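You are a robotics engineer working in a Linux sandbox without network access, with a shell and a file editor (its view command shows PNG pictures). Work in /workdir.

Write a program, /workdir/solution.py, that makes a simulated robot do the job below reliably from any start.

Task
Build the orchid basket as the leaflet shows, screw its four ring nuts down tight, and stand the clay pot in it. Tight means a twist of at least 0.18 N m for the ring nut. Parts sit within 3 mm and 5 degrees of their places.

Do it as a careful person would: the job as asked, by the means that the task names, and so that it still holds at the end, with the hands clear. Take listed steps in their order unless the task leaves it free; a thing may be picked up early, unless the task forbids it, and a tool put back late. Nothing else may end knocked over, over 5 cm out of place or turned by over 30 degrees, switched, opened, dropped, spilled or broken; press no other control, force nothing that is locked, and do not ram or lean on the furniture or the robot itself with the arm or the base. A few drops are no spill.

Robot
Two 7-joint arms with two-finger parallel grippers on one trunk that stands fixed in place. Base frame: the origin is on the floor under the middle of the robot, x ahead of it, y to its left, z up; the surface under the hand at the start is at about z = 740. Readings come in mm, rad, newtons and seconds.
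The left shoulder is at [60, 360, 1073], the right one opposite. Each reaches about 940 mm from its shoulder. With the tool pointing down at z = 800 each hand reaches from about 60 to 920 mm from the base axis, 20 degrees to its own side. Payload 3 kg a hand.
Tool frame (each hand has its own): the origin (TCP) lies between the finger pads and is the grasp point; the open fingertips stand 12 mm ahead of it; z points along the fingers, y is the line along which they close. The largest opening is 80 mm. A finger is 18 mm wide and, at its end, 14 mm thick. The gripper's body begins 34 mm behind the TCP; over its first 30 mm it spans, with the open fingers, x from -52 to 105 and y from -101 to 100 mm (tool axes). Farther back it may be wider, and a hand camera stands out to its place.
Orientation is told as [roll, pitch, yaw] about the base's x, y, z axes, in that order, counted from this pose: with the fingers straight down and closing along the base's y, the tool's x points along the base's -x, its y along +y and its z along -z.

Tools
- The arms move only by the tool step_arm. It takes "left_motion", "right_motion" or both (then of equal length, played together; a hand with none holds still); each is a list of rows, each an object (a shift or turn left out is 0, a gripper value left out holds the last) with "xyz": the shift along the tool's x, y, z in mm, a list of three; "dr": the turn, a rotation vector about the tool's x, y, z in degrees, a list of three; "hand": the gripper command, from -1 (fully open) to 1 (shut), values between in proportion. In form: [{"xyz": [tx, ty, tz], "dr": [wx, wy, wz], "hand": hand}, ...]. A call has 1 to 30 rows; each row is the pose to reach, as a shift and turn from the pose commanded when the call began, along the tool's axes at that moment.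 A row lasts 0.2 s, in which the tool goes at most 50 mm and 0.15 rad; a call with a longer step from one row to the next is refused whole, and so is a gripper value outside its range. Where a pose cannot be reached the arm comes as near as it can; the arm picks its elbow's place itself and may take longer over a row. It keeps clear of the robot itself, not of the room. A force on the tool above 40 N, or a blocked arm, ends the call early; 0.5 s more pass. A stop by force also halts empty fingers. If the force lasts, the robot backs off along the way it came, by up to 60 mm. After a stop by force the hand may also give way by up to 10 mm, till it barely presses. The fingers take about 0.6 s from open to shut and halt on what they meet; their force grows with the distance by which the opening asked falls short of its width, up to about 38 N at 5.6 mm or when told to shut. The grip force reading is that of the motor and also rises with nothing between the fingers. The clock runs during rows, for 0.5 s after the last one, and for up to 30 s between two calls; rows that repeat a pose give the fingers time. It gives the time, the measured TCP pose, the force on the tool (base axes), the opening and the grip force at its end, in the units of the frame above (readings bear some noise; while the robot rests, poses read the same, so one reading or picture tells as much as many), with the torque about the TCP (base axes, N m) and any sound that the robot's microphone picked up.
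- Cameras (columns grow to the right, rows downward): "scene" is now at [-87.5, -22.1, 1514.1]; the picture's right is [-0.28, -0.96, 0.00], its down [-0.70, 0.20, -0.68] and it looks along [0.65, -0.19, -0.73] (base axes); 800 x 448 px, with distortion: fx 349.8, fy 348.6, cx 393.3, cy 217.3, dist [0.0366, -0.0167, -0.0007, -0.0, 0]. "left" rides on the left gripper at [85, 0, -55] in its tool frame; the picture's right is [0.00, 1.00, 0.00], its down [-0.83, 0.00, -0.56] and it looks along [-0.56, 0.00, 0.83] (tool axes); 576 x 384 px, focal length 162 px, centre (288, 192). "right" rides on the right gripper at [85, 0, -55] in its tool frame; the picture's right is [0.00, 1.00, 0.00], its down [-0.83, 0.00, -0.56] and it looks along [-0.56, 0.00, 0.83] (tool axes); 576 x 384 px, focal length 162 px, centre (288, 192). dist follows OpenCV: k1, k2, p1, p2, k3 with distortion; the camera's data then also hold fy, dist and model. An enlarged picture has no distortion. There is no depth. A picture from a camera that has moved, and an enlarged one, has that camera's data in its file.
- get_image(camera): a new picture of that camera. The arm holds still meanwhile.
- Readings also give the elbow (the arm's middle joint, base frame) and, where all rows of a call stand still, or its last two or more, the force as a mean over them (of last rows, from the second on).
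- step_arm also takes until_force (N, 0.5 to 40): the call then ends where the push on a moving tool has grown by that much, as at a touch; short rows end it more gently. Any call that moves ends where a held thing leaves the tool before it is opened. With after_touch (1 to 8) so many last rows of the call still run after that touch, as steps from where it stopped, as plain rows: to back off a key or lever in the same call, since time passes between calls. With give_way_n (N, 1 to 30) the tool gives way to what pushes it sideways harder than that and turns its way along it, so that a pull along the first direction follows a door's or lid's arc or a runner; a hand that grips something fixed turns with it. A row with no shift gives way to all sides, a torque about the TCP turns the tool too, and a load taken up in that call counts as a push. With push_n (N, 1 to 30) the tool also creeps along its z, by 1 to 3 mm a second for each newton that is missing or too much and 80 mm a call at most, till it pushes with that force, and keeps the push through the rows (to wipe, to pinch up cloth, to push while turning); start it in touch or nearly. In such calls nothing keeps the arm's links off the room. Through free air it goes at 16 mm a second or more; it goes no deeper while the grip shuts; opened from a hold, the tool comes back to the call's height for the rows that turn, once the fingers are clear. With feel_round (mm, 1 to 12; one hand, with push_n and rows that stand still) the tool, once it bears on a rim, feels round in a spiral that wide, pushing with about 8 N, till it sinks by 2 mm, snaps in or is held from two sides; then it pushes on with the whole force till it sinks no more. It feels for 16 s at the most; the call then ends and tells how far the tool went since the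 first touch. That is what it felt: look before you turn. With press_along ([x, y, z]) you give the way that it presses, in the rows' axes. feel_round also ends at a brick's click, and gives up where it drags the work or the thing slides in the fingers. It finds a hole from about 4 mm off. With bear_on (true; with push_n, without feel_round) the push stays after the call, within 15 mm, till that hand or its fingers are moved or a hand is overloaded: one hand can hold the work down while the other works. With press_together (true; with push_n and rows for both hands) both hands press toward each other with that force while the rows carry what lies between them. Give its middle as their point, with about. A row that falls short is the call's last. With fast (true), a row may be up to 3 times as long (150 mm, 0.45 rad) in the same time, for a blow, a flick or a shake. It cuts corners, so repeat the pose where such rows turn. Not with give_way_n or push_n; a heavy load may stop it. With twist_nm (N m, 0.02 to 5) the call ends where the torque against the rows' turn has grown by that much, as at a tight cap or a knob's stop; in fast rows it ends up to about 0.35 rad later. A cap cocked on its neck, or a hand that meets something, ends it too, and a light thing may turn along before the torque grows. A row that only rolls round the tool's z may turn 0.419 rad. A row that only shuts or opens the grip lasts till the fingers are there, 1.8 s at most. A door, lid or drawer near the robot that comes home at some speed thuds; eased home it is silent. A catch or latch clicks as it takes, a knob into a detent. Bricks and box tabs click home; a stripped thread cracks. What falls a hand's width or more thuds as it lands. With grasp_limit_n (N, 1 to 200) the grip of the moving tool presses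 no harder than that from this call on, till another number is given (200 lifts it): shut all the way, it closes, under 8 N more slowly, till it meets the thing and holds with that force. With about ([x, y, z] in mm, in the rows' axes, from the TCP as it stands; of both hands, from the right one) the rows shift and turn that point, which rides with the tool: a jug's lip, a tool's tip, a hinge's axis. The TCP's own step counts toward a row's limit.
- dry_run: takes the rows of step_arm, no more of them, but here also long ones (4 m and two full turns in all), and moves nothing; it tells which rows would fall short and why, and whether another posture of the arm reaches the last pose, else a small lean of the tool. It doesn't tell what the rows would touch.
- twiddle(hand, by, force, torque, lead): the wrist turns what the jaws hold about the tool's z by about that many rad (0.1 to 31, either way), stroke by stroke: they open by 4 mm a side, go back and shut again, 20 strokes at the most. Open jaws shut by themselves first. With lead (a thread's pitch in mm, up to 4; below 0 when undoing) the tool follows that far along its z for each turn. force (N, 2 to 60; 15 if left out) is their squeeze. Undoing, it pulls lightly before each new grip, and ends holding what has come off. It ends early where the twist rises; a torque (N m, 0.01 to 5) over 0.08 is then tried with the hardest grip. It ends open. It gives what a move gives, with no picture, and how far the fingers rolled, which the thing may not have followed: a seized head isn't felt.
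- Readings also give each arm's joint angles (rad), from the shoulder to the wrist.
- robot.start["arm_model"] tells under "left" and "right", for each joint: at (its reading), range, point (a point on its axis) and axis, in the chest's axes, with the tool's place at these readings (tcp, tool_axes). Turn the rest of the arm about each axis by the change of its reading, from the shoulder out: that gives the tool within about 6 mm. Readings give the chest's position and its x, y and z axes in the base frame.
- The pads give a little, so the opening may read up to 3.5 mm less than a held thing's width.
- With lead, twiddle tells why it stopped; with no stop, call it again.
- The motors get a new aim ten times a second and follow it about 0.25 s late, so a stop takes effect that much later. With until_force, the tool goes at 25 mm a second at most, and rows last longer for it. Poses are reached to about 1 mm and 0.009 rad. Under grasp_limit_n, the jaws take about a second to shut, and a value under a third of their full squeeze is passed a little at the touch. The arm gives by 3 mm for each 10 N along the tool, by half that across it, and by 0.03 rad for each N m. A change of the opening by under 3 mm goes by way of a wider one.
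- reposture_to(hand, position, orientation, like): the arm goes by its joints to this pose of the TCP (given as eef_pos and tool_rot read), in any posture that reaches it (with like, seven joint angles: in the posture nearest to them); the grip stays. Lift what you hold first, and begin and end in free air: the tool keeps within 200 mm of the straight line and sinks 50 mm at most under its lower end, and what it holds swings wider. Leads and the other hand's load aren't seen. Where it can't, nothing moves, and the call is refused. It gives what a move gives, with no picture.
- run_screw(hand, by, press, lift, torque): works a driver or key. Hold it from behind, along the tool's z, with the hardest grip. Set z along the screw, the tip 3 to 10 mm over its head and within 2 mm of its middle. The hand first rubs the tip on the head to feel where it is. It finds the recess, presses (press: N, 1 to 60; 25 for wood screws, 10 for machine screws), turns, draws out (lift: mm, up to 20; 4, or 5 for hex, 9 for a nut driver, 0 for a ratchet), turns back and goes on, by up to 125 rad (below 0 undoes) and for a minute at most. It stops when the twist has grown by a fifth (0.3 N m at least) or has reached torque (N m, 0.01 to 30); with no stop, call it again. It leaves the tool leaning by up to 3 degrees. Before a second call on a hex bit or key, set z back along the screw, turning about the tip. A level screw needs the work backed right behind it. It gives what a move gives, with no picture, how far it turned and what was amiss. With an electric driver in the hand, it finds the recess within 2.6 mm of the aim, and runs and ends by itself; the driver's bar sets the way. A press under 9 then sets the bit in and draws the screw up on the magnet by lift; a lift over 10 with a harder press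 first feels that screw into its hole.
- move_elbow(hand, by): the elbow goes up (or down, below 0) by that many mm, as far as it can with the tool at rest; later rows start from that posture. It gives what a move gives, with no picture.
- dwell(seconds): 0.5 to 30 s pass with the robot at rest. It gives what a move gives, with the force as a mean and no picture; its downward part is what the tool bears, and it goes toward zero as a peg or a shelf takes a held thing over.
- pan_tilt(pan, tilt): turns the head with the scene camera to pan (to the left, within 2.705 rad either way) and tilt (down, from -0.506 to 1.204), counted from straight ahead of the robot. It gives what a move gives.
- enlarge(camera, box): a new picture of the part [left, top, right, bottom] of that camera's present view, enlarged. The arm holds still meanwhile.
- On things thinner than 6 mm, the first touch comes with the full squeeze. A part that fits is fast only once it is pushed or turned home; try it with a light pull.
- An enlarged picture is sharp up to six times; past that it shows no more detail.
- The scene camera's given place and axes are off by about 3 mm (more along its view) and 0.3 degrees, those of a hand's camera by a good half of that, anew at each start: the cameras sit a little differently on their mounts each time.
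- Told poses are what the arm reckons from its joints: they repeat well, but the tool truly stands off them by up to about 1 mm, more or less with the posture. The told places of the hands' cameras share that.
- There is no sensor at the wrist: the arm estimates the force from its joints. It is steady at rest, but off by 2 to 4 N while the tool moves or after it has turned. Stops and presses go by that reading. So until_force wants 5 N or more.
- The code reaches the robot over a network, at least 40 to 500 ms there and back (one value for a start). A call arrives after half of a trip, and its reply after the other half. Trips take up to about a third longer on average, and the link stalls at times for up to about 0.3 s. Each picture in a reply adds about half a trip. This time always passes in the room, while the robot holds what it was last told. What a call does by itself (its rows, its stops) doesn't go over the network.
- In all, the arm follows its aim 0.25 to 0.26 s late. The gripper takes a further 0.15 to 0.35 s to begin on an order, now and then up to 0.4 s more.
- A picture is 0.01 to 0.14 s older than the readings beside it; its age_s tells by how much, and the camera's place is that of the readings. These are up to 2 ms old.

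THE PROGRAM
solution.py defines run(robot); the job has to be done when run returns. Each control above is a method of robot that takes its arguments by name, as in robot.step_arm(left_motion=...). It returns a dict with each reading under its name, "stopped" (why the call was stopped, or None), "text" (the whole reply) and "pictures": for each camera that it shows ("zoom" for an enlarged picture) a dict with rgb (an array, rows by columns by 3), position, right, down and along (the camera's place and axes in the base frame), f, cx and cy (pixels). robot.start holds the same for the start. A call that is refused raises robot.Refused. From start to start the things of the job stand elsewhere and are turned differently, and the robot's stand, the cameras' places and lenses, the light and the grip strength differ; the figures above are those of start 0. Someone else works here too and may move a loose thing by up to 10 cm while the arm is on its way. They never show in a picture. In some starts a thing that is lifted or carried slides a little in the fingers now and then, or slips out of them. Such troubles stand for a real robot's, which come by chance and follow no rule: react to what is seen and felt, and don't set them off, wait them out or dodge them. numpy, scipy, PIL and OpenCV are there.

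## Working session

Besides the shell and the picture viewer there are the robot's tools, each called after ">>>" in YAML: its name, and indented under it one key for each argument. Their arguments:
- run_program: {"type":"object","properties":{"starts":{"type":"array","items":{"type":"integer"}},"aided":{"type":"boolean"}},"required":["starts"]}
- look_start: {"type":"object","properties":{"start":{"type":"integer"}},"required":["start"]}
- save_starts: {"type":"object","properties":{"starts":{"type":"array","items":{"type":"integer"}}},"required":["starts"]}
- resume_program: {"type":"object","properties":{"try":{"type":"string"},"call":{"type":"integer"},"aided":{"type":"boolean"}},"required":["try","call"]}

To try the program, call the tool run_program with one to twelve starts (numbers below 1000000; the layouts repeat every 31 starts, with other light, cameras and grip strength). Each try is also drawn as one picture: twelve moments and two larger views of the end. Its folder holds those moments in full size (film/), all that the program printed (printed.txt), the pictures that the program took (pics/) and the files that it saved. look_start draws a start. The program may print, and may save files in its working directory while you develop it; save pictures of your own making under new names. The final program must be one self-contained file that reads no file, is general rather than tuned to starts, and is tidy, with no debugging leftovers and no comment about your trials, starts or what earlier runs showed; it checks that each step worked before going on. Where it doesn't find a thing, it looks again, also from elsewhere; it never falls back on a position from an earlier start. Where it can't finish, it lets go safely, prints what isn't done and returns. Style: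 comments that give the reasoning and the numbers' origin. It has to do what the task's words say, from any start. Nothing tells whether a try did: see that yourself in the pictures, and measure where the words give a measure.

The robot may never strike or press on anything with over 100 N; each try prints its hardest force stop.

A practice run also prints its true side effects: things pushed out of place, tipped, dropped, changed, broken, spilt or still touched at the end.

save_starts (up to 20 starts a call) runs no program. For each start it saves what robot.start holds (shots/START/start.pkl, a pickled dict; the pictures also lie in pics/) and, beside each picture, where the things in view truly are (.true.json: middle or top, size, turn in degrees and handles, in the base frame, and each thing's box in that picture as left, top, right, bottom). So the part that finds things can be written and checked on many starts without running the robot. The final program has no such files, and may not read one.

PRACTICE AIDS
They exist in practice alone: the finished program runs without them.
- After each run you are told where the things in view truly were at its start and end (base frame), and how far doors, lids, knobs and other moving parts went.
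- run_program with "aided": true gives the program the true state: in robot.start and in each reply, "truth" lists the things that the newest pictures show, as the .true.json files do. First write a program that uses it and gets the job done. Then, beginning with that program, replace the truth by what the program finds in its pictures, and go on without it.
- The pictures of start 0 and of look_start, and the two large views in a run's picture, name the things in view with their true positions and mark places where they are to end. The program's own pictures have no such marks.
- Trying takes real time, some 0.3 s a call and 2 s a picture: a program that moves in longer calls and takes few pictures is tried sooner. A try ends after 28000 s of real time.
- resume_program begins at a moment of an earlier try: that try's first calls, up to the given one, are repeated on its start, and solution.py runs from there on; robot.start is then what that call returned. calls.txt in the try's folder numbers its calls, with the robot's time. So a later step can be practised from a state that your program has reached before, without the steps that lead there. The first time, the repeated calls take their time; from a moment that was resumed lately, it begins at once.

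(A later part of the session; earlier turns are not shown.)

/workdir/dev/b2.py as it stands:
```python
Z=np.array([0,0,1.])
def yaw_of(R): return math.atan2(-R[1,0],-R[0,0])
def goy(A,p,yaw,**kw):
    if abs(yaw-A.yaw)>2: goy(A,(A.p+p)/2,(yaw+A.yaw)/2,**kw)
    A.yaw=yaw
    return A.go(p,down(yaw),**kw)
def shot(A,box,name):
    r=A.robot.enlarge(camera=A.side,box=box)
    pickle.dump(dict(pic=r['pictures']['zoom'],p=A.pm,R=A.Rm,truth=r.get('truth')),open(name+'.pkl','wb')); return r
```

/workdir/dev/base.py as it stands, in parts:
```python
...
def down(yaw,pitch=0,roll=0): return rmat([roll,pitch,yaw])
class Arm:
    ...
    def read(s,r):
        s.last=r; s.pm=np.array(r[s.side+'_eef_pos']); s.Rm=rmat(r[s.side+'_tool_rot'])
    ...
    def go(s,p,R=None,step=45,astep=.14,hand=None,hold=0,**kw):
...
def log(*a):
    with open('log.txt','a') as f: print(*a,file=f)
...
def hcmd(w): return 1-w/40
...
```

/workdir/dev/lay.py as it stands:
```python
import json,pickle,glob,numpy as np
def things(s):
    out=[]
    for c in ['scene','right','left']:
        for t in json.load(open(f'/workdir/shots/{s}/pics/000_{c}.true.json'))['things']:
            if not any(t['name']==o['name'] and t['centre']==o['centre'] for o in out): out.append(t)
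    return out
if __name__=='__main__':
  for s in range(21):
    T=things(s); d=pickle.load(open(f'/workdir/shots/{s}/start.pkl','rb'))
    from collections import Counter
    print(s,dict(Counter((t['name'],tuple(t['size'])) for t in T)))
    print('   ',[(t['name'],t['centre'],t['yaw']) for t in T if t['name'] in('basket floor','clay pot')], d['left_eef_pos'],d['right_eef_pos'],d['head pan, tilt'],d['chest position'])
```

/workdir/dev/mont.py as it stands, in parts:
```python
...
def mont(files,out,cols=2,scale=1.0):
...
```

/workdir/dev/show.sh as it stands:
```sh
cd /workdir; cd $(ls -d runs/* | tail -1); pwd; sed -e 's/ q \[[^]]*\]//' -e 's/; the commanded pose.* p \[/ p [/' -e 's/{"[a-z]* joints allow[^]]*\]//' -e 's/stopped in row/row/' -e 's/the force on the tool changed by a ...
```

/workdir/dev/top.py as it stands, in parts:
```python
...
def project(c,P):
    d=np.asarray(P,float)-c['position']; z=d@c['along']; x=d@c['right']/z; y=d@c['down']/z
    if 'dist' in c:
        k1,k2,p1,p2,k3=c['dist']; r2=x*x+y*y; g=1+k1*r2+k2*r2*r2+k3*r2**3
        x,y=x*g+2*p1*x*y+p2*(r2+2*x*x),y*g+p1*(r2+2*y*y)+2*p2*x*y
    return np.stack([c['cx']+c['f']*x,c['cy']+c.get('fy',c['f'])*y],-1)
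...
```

View /workdir/v/m1.png

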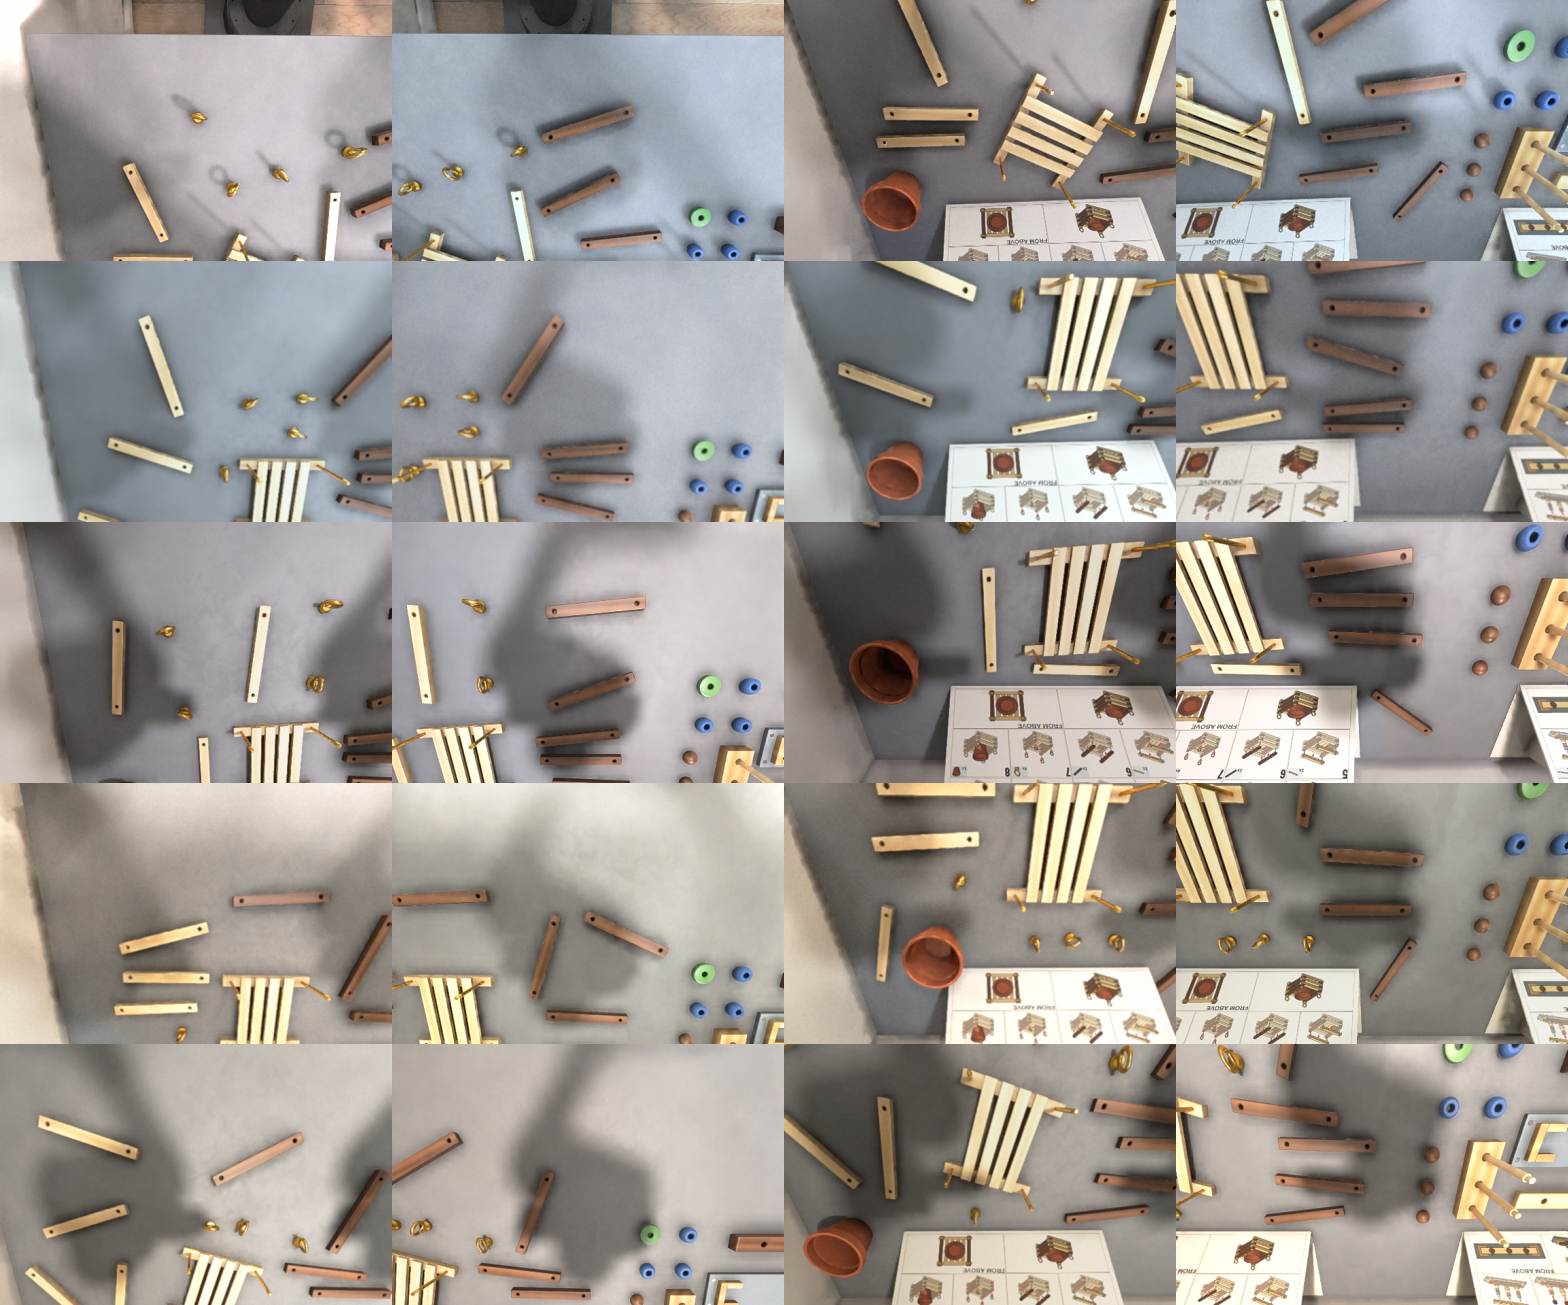

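```bash
cd /workdir; cat > dev/o1.py <<'E'
import sys; sys.path.insert(0,'/workdir/dev')
from top import *
def orth(c,z=740,s=2):
    X,Y=np.meshgrid(np.arange(1140,200,-s),np.arange(500,-720,-s),indexing='ij')
    u=project(c,np.stack([X,Y,np.full(X.shape,z)],-1)).astype(np.float32)
    return cv2.remap(c['rgb'],u[...,0],u[...,1],cv2.INTER_LINEAR)
ims=[]
for st in (32,35,55):
    S=pickle.load(open(f'/workdir/runs/013_start{st}/survey.pkl','rb'))
    O=[orth(v['pic']) for v in S]; F=[]
    for o in O:
        L=np.log(cv2.GaussianBlur(o.astype(np.float32),(0,0),.7)+4); ok=o.sum(2)>0
        w=L[...,0]-L[...,2]; g=L[...,1]-L[...,2]
        w-=np.median(w[ok]); g-=np.median(g[ok])
        F.append((np.clip(np.dstack([128+0*w,128+g*400,128+w*400]),0,255)*ok[...,None]).astype(np.uint8))
    for Q in ([o[...,::-1] for o in O],F):
        im=Q[2].copy(); im[:,:290]=Q[3][:,:290]; im[270:,290:]=Q[0][270:,290:]; im[270:,:290]=Q[1][270:,:290]; ims.append(im)
mont(ims,'/workdir/v/m1.png',2,1.0)
E
python3 dev/o1.py
```

```text
(no output)
```

View /workdir/v/m1.png

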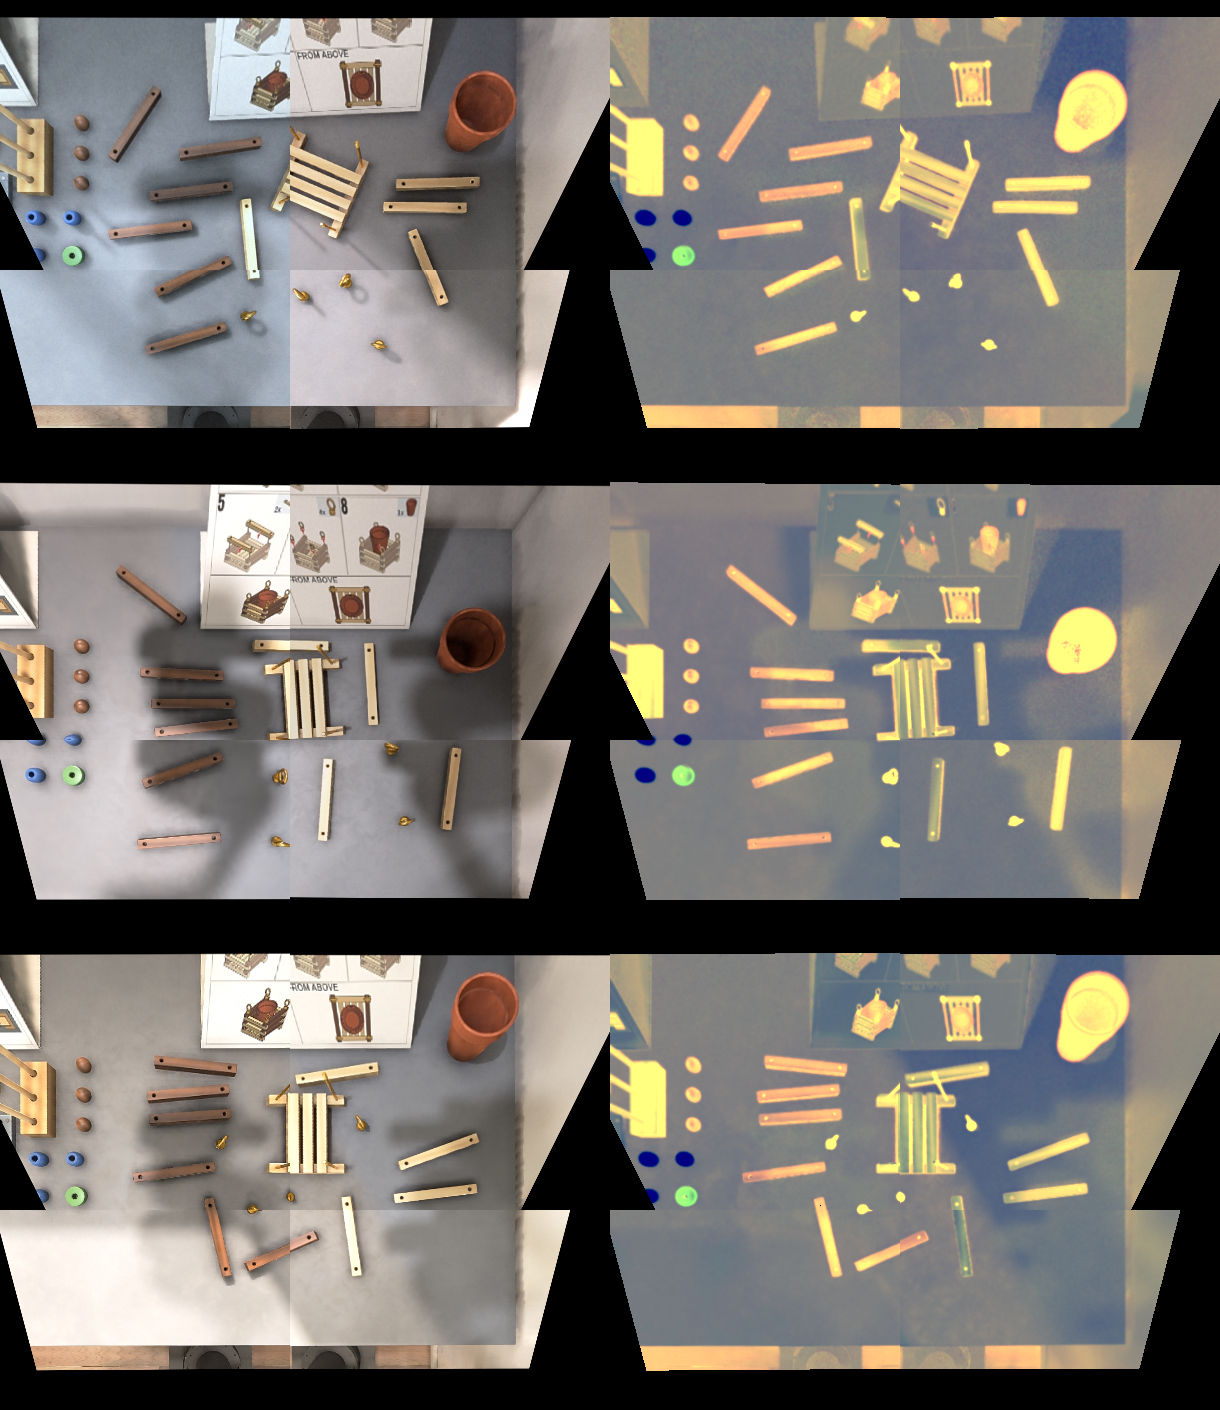

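```bash
cd /workdir; cat > dev/e7.py <<'E'
def nuts(r): return [(t['centre'],t['yaw'],t['tilt']) for t in r['truth'] if t['centre'][2]>840 or t['name'][0]=='b']
def run(robot):
    r0=robot.dwell(seconds=0.5); robot.start.update(r0)
    A=Arm(robot,'right'); A.yaw=0; A.R=down(0); L=Arm(robot,'left')
    r=A.go(A.p+[0,-2,0],down(0)); 
    r=goy(A,A.p,2.8,astep=.4)
    r=A.go(A.p-Z*25,until_force=5,step=3); st(A,r,'touch')
    Rh=Rot.from_rotvec([-math.pi/4,0,0]).as_matrix()@down(-math.pi/2)
    r=L.go([350,230,930],Rh); st(L,r,'L1')
    r=L.go([350,135,862],Rh,hand=1); st(L,r,'L2')
    r=L.go(L.p-Z*20,Rh,until_force=6,step=3); st(L,r,'L3')
    r=L.go(L.p-Z*2.5,Rh,hold=2); st(L,r,'L4')
    turn=lambda a0:[{'dr':[0,0,a0+22.5*(k+1)],'xyz':[0,0,(k+1)/16]} for k in range(8)]
    r=robot.step_arm(right_motion=turn(0),push_n=5)
    for i in range(16):
        rows=[{'hand':hcmd(44)}]+[{'dr':[0,0,-22.5*(k+1)]} for k in range(8)]+[{'dr':[0,0,-180],'hand':1}]+turn(-180)
        r=robot.step_arm(right_motion=rows,twist_nm=0.35); A.read(r)
        log(i,r['clock'],r['stopped'],r['right_eef_pos'],r['right_tool_rot'],r['right_ft_torque'],r['right_ft_force'],r['left_ft_force'],nuts(r))
        if r['stopped']: break
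    for k in range(16):
        r=robot.step_arm(right_motion=[{'dr':[0,0,4]}]*3); A.read(r); log(k,r['stopped'],round(math.degrees(r['right_tool_rot'][2]),1),r['right_ft_torque'],r['right_ft_force'],r['right_opening'],nuts(r),[l for l in r['text'].split('\n') if 'sound' in l or 'hear' in l or 'crack' in l])
    r=shot(A,[216,160,360,256],'end'); log(nuts(r))
    r=robot.step_arm(right_motion=[{'hand':hcmd(46)}]); st(A,r)
    r=robot.step_arm(right_motion=[{'xyz':[0,0,-40]}]); st(A,r);  log(nuts(r))
E
cat dev/base.py dev/b2.py dev/e7.py > solution.py
```

```text
(no output)
```

>>> resume_program:
  try: "runs/009_start30"
  call: 154
  aided: true

```text
start 30: the program ran to its end; ended at 426 s after 45 calls; force stops 0; side effects: none; picture: runs/014_start30/film.png
truly, at the start (base frame, mm): basket floor middle [635.0, -85.0, 792.0], turned -99.0 degrees; dark slat middle [463.0, 235.0, 748.0], turned -93.0 degrees; dark slat middle [564.0, 121.0, 748.0], turned -74.0 degrees; pale slat middle [518.0, -235.0, 748.0], turned 91.0 degrees; pale slat middle [531.0, -442.0, 748.0], turned -5.0 degrees; dark slat middle [631.0, 154.0, 748.0], turned -87.0 degrees; dark slat middle [676.0, 108.0, 748.0], turned -95.0 degrees; pale slat middle [578.0, -272.0, 748.0], turned -107.0 degrees; pale slat middle [665.0, -359.0, 748.0], turned -93.0 degrees; dark slat middle [719.0, 108.0, 748.0], turned -92.0 degrees; dark slat middle [761.0, 27.0, 748.0], turned -95.0 degrees; clay pot middle [765.0, -335.0, 785.0], turned 90.0 degrees; ring nut middle [508.0, -31.0, 761.0], turned 0.0 degrees; ring nut middle [646.0, -211.0, 761.0], turned 122.0 degrees; ring nut middle [778.0, -208.0, 761.0], turned -125.0 degrees; ring nut middle [410.0,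 -84.0, 761.0], turned -4.0 degrees
truly, at the end (base frame, mm): basket floor middle [481.0, -86.0, 792.0], turned 67.0 degrees; dark slat middle [507.0, -25.0, 764.0], turned 157.0 degrees; dark slat middle [455.0, -146.0, 764.0], turned 157.0 degrees; pale slat middle [542.0, -112.0, 780.0], turned -113.0 degrees; pale slat middle [420.0, -60.0, 780.0], turned -113.0 degrees; dark slat middle [506.0, -26.0, 796.0], turned 157.0 degrees; dark slat middle [455.0, -147.0, 796.0], turned 157.0 degrees; pale slat middle [541.0, -112.0, 812.0], turned 67.0 degrees; pale slat middle [420.0, -60.0, 812.0], turned 67.0 degrees; dark slat middle [507.0, -26.0, 828.0], turned 157.0 degrees; dark slat middle [456.0, -147.0, 828.0], turned 157.0 degrees; clay pot middle [374.0, -299.0, 785.0], turned 90.0 degrees; ring nut middle [446.0, 0.0, 857.0], turned -82.0 degrees; ring nut middle [646.0, -211.0, 761.0], turned 122.0 degrees; ring nut middle [778.0, -208.0, 761.0], turned -125.0 degrees; green disc bead middle [530.0, 345.0, 748.0], turned -90.0 degrees
```

```bash
cd /workdir; bash dev/show.sh 290 | sed 's/\.0\b//g'
```

```text
/workdir/runs/014_start30
touch t 293.7 stop row 8 (right hand): FORCE p [445.9, 1, 869.8] rot [-0.004, -0.002, 2.799] F [-0.3, 1.6, 1.2] T [-0.08, -0.09, -0.08] open 5.3 32.4 }
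L1 t 297.1 stop None p [349, 230.1, 930] rot [0.009, -0.784, -1.581] F [-2.6, 1.9, -1.5] T [0.15, -0.27, -0.15] open 28.1 0.1 }
L2 t 298.6 stop None p [350.2, 229.2, 929.1] rot [0.005, -0.783, -1.576] F [-2.3, 1.1, -1.8] T [0.18, -0.26, -0.24] open 0 24.3 {'left hand out of reach, approached as far as the arm can': "row 1 (row 1: the arm would meet the robot's body; short by 38 mm and 0 rad)", "left joints al
L3 t 300.1 stop None p [350.1, 228.9, 925.7] rot [0.005, -0.783, -1.576] F [-0.2, 0.4, 0.1] T [0, 0.05, 0.07] open 0 23.7 {'left hand out of reach, approached as far as the arm can': "row 3 (row 3: the arm would meet the robot's body; short by 5 mm and 0 rad)", "left joints allow a
L4 t 301.4 stop None p [350.1, 229, 925.7] rot [0.005, -0.783, -1.576] F [-0.1, 0.2, -0.2] T [0, 0.04, 0.07] open 0 24.6 }
0 310.4 None [445.8, 1.2, 867.2] [0.005, -0.003, -0.34] [-0.13, -0.07, 0.15] [-0.8, -0.3, -0.2] [-1.1, -0.6, 0.7] [([380, 68, 792], -90, 0), ([445, 1, 862], 161, 0)]
1 315.9 None [445.4, 0.9, 867.1] [0.007, -0.004, -0.34] [-0.06, 0.01, -0.21] [-1.7, 0.3, -0.3] [-0.6, -0.7, 0.5] [([380, 68, 792], -90, 0), ([445, 1, 861], -19, 0)]
2 321.7 None [445.5, 0.8, 866.3] [0.005, -0.003, -0.344] [-0.06, 0.07, 0.06] [1.3, -0.4, 1.1] [-0.7, 0.6, 0.4] [([380, 68, 792], -91, 0), ([446, 1, 861], 160, 0)]
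3 327.5 None [445.6, 1.2, 865.8] [0.004, -0.003, -0.342] [0.07, 0.11, 0.07] [-0.1, -1.6, 0.1] [-1.4, 0.9, 1.4] [([380, 68, 792], -91, 0), ([445, 2, 860], -19, 0)]
4 333.2 None [446.1, 1, 865.1] [0.004, -0.002, -0.342] [0.03, -0.18, -0.2] [-1.6, -0.3, 0.9] [-1.3, 0.5, 2] [([381, 68, 792], -91, 0), ([446, 1, 860], 161, 0)]
5 340.7 None [446.3, 1.1, 864.6] [0.003, -0.003, -0.339] [-0.09, 0, 0.21] [0.8, 1.2, -1.7] [-1.8, -0.2, 0.8] [([381, 69, 792], -91, 0), ([446, 1, 859], -19, 0)]
6 346.5 None [445.9, 0.7, 864.7] [0.005, -0.002, -0.342] [0.11, 0.05, -0.06] [-1.2, -1.2, 0.6] [-0.2, -0.6, 0.9] [([381, 69, 792], -91, 0), ([445, 1, 859], 161, 0)]
7 352.1 None [445.2, 0.7, 863.9] [0.003, -0.003, -0.34] [0.05, -0.02, -0.16] [0.1, 0.4, -0.5] [-1.3, -0.2, 0.8] [([381, 69, 792], -92, 0), ([445, 1, 858], -19, 0)]
8 359.7 None [445.5, 1.2, 863.6] [0.003, -0.003, -0.34] [-0.03, 0.08, 0.09] [-0.5, -1.5, 0.3] [-1.5, 0.4, 1.3] [([382, 70, 792], -92, 0), ([446, 2, 858], 161, 0)]
9 365.6 None [445.7, 0.7, 863.5] [0.003, -0.003, -0.34] [-0.26, 0.03, -0.02] [-0.2, 1.4, 1.7] [-1.1, -0.7, 0.7] [([382, 70, 792], -92, 0), ([445, 1, 857], -19, 0)]
10 371.2 None [445.5, 0.9, 863.1] [0.002, -0.004, -0.337] [0.24, 0.08, -0.09] [-1.1, -1.4, 2.6] [-0.4, -0.3, 1] [([382, 70, 792], -92, 0), ([445, 1, 857], 161, 0)]
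11 377.5 None [446.6, 1.2, 862.9] [0.005, -0.002, -0.337] [-0.02, -0.02, 0.26] [0.1, -0.8, 3.3] [0.4, -0.8, 2] [([538, -19, 792], 122, 0), ([447, 1, 857], -19, 0)]
12 383.3 None [446.3, 1.3, 862.3] [0.009, -0.002, -0.339] [-0.02, 0.04, 0.12] [-2, 0.2, 2.6] [-0.2, -0.5, 1.9] [([353, 18, 792], -55, 0), ([445, 2, 857], 161, 0)]
13 389.1 None [446.3, 1, 861.9] [0.007, 0, -0.337] [-0.13, -0.08, 0.15] [-1.1, 0.2, 2.6] [0.3, -0.8, 2] [([539, -11, 792], 128, 0), ([447, 1, 857], -18, 0)]
14 394.9 None [446.6, 1.6, 861.1] [0.007, 0, -0.342] [-0.08, -0.1, 0.08] [2.3, 0.1, 2.7] [-0.9, -0.9, 1.9] [([353, 15, 792], -53, 0), ([445, 2, 857], 161, 0)]
15 400.6 None [446.2, 1.2, 860.4] [0.007, 0, -0.338] [0.14, 0.2, 0.03] [1.2, 0.1, 2.1] [-0.2, -0.4, 1] [([540, -10, 792], 128, 0), ([447, 1, 857], -19, 0)]
0 None -23.2 [0.17, -0.01, 0.21] [-2, -0.8, 3.1] 5.3 [([539, -15, 792], 125, 0), ([447, 1, 857], -22, 0)] []
1 None -27.2 [-0.03, 0.02, 0.15] [0.5, 1.8, 3.6] 5.3 [([537, -21, 792], 121, 0), ([446, 1, 857], -26, 0)] []
2 None -31.2 [0.14, 0, 0.12] [-0.4, -1.7, 3.9] 5.3 [([535, -27, 792], 117, 0), ([446, 1, 857], -30, 0)] []
3 None -35 [0.13, 0.1, 0.14] [0.5, -0.3, 3] 5.3 [([533, -32, 792], 114, 0), ([446, 2, 857], -34, 0)] []
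4 None -39 [0.24, 0.25, 0.08] [-1, -0.8, 3.7] 5.3 [([530, -39, 792], 110, 0), ([446, 1, 857], -38, 0)] []
5 None -42.9 [0.1, -0.04, 0.07] [-1.1, -0.7, 3.1] 5.3 [([528, -44, 792], 106, 0), ([446, 1, 857], -42, 0)] []
6 None -47.1 [0.29, 0.16, 0.07] [-0.6, -0.9, 3.2] 5.3 [([524, -49, 792], 102, 0), ([446, 1, 857], -46, 0)] []
7 None -51.3 [0.29, 0.21, 0.06] [0.8, -0.6, 2.9] 5.3 [([520, -56, 792], 98, 0), ([446, 0, 857], -51, 0)] []
8 None -55 [0.23, 0.25, 0.12] [1.2, -0.6, 3.2] 5.3 [([517, -60, 792], 94, 0), ([446, 1, 857], -54, 0)] []
9 None -59 [0.22, 0.17, 0.16] [0.3, -0.4, 3.2] 5.3 [([512, -64, 792], 91, 0), ([446, 1, 857], -58, 0)] []
10 None -62.9 [0.45, 0.14, 0.08] [-0.5, -1.7, 4.9] 5.3 [([508, -69, 792], 87, 0), ([446, 1, 857], -62, 0)] []
11 None -67.2 [0.26, 0.09, 0.19] [1.3, 1.3, 2.6] 5.3 [([503, -73, 792], 83, 0), ([446, 1, 857], -66, 0)] []
12 None -71.2 [0.36, 0.18, 0.12] [0.2, -1.7, 3.9] 5.3 [([498, -77, 792], 79, 0), ([446, 0, 857], -70, 0)] []
13 None -75.2 [0.21, 0.18, 0.21] [-0.6, -0.9, 4.5] 5.3 [([493, -80, 792], 75, 0), ([446, 1, 857], -74, 0)] []
14 None -79.1 [0.37, 0.16, 0.08] [1.8, -1.9, 3.3] 5.3 [([487, -83, 792], 71, 0), ([446, 1, 857], -78, 0)] []
15 None -83.2 [0.29, 0.01, 0.1] [0.1, -1.1, 4.6] 5.3 [([481, -86, 792], 67, 0), ([446, 0, 857], -82, 0)] []
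[([481, -86, 792], 67, 0), ([446, 0, 857], -82, 0)]
 t 425.3 stop None p [445.9, 1, 860.2] rot [0.002, 0.005, -1.454] F [0.5, -1.8, 0.5] T [0.29, 0.16, -0.11] open 46.2 0.1 }
 t 426.3 stop None p [446, 0.5, 899.5] rot [0.003, 0.005, -1.454] F [0.8, -2.4, 0.6] T [0.37, 0.22, -0.12] open 46.2 0 }
[([481, -86, 792], 67, 0), ([446, 0, 857], -82, 0)]
```

```bash
cd /workdir; ls; ls dev runs; cat dev/base.py dev/b2.py dev/kin.py dev/show.sh
```

```text
dev
pics
runs
shots
solution.py
start0
v
dev:
b2.py
base.py
e1.py
e2.py
e3.py
e4.py
e5.py
e6.py
e7.py
e8.py
hv.py
kin.py
lay.py
mont.py
o1.py
show.sh
top.py

runs:
004_start0
005_start30
006_start30
007_start30
008_start30
009_start30
010_start30
011_start30
012_start30
013_start32
013_start33
013_start35
013_start36
013_start44
013_start48
013_start54
013_start55
014_start30
import numpy as np, cv2, pickle, math
from scipy.spatial.transform import Rotation as Rot
R0=np.diag([-1.,1.,-1.])
def rmat(rpy): return Rot.from_euler('xyz',rpy).as_matrix()@R0
def down(yaw,pitch=0,roll=0): return rmat([roll,pitch,yaw])
class Arm:
    def __init__(s,robot,side):
        s.robot=robot; s.side=side; s.read(robot.start); s.p=s.pm.copy(); s.R=s.Rm.copy()
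    def read(s,r):
        s.last=r; s.pm=np.array(r[s.side+'_eef_pos']); s.Rm=rmat(r[s.side+'_tool_rot'])
    def rows(s,p,R,step=45,astep=.14,hand=None,hold=0):
        d=s.R.T@(np.array(p,float)-s.p); w=Rot.from_matrix(s.R.T@R).as_rotvec()
        n=max(1,int(math.ceil(max(np.linalg.norm(d)/step,np.linalg.norm(w)/astep))))
        rows=[]
        for i in list(range(1,n+1))+[n]*hold:
            row={'xyz':(d*i/n).tolist(),'dr':np.degrees(w*i/n).tolist()}
            if hand is not None: row['hand']=hand
            rows.append(row)
        return rows
    def go(s,p,R=None,step=45,astep=.14,hand=None,hold=0,**kw):
        R=s.R if R is None else R
        rows=s.rows(p,R,step,astep,hand,hold)
        if len(rows)>30:
            w=Rot.from_matrix(s.R.T@R).as_rotvec()
            s.go((s.p+np.array(p))/2,s.R@Rot.from_rotvec(w/2).as_matrix(),step,astep,hand,0,**kw)
            return s.go(p,R,step,astep,hand,hold,**kw)
        r=s.robot.step_arm(**{s.side+'_motion':rows},**kw)
        s.read(r)
        if r['stopped']: s.p=s.pm.copy(); s.R=s.Rm.copy()
        else: s.p=np.array(p,float); s.R=R
        return r
def proj(c,P):
    d=np.array(P,float)-c['position']
    return np.array([c['cx']+c['f']*(d@c['right'])/(d@c['along']),c['cy']+c['f']*(d@c['down'])/(d@c['along'])])
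LOG=[]
def log(*a):
    with open('log.txt','a') as f: print(*a,file=f)
def st(A,r,tag=''):
    s=A.side
    log(tag,'t',r.get('clock'),'stop',r['stopped'],'p',r[s+'_eef_pos'],'rot',r[s+'_tool_rot'],'F',r[s+'_ft_force'],'T',r[s+'_ft_torque'],'open',r[s+'_opening'],r[s+'_grasp_force'],'q',r[s+'_joint angles'],{k:v for k,v in r.items() if not k.startswith(('left_','right_','chest','head','truth','pictures','text','clock','stopped'))})
CAMP=np.array([85,0,-55.]); CAMR=np.array([[0,1,0],[-.829,0,-.559],[-.559,0,.829]])
def cam(A):
    M=CAMR@A.Rm.T
    return dict(position=A.pm+A.Rm@CAMP,right=M[0],down=M[1],along=M[2],f=162.,cx=288.,cy=192.)
def zoom(A,pts,name,margin=4,minw=96):
    c=cam(A); u=np.array([proj(c,p) for p in pts]); lo=u.min(0)-margin; hi=u.max(0)+margin
    w=min(576,max(hi[0]-lo[0],(hi[1]-lo[1])*1.5,minw)); h=w/1.5; m=(lo+hi)/2
    l=int(np.clip(m[0]-w/2,0,576-w)); t=int(np.clip(m[1]-h/2,0,384-h))
    r=A.robot.enlarge(camera=A.side,box=[l,t,int(l+w),int(t+h)])
    pickle.dump(dict(pic=r['pictures']['zoom'],p=A.pm,R=A.Rm,truth=r.get('truth')),open(name+'.pkl','wb'))
    return r
def hcmd(w): return 1-w/40
def rods(b,z=845):
    a=math.radians(b['yaw']); e=np.array([math.cos(a),math.sin(a),0]); f=np.array([-e[1],e[0],0]); c=np.array([*b['centre'][:2],z])
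    return [c+66*(i*e+j*f) for i,j in((1,1),(1,-1),(-1,-1),(-1,1))]
def find(r,name,near=None):
    T=[t for t in r['truth'] if t['name']==name]
    return min(T,key=lambda t:np.hypot(*(np.array(t['centre'][:2])-near))) if near is not None else T[0]
def ang(a): return (a+math.pi)%(2*math.pi)-math.pi
def psi(a,mid=1.2): return mid+ang(2*(a-mid))/2
Z=np.array([0,0,1.])
def yaw_of(R): return math.atan2(-R[1,0],-R[0,0])
def goy(A,p,yaw,**kw):
    if abs(yaw-A.yaw)>2: goy(A,(A.p+p)/2,(yaw+A.yaw)/2,**kw)
    A.yaw=yaw
    return A.go(p,down(yaw),**kw)
def shot(A,box,name):
    r=A.robot.enlarge(camera=A.side,box=box)
    pickle.dump(dict(pic=r['pictures']['zoom'],p=A.pm,R=A.Rm,truth=r.get('truth')),open(name+'.pkl','wb')); return r
import numpy as np,pickle
from scipy.spatial.transform import Rotation as Rot
class Kin:
    def __init__(s,m,chest=(0,0,1073)):
        s.at=np.array(m['at']); s.pt=np.array(m['point'])+chest; s.ax=np.array(m['axis']); s.ax/=np.linalg.norm(s.ax,axis=1)[:,None]
        s.tcp=np.array(m['tcp'])+chest; s.R=np.array(m['tool_axes']).T; s.range=np.array(m['range'])
    def fk(s,q):
        R=np.eye(3); t=np.zeros(3); P=[];A=[]
        Rs=Rot.from_rotvec(s.ax*(q-s.at)[:,None]).as_matrix()
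        for i in range(7):
            P.append(R@s.pt[i]+t); A.append(R@s.ax[i])
            t=R@(s.pt[i]-Rs[i]@s.pt[i])+t; R=R@Rs[i]
        return R@s.tcp+t,R@s.R,np.array(P),np.array(A)
    def track(s,q,p1,R1,W=np.ones(7),n=20):
        p0,R0,_,_=s.fk(q); w=Rot.from_matrix(R0.T@R1).as_rotvec(); q=q.copy()
        for k in list(range(1,n+1))+[n]:
            pt=p0+(p1-p0)*k/n; Rt=R0@Rot.from_rotvec(w*k/n).as_matrix()
            p,R,P,A=s.fk(q); J=np.vstack([np.cross(A,p-P).T/1000,A.T])*W
            e=np.r_[(pt-p)/1000,Rot.from_matrix(Rt@R.T).as_rotvec()]
            q+=W*(J.T@np.linalg.solve(J@J.T+1e-6*np.eye(6),e))
        return q
if __name__=='__main__':
    np.set_printoptions(precision=3,suppress=True,linewidth=200)
    st=pickle.load(open('/workdir/shots/30/start.pkl','rb')); K={s:Kin(st['arm_model'][s]) for s in('left','right')}
    D=pickle.load(open('/workdir/runs/007_start30/q.pkl','rb')); last={}
    for s,tag,p,R,q,el,t in D:
        if tag=='go':
            print(s,(K[s].track(last[s],p,R)-q), K[s].fk(q)[0]-p,K[s].fk(q)[2][3]-el)
        last[s]=q
    print(K['right'].fk(np.array([-0.646, 0.642, 1.049, 2.103, -0.604, 0.564, -3.59]))[2:4])
cd /workdir; cd $(ls -d runs/* | tail -1); pwd; sed -e 's/ q \[[^]]*\]//' -e 's/; the commanded pose.* p \[/ p [/' -e 's/{"[a-z]* joints allow[^]]*\]//' -e 's/stopped in row/row/' -e 's/the force on the tool changed by as much as was asked/FORCE/' log.txt | cut -c1-${1:-260}
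```

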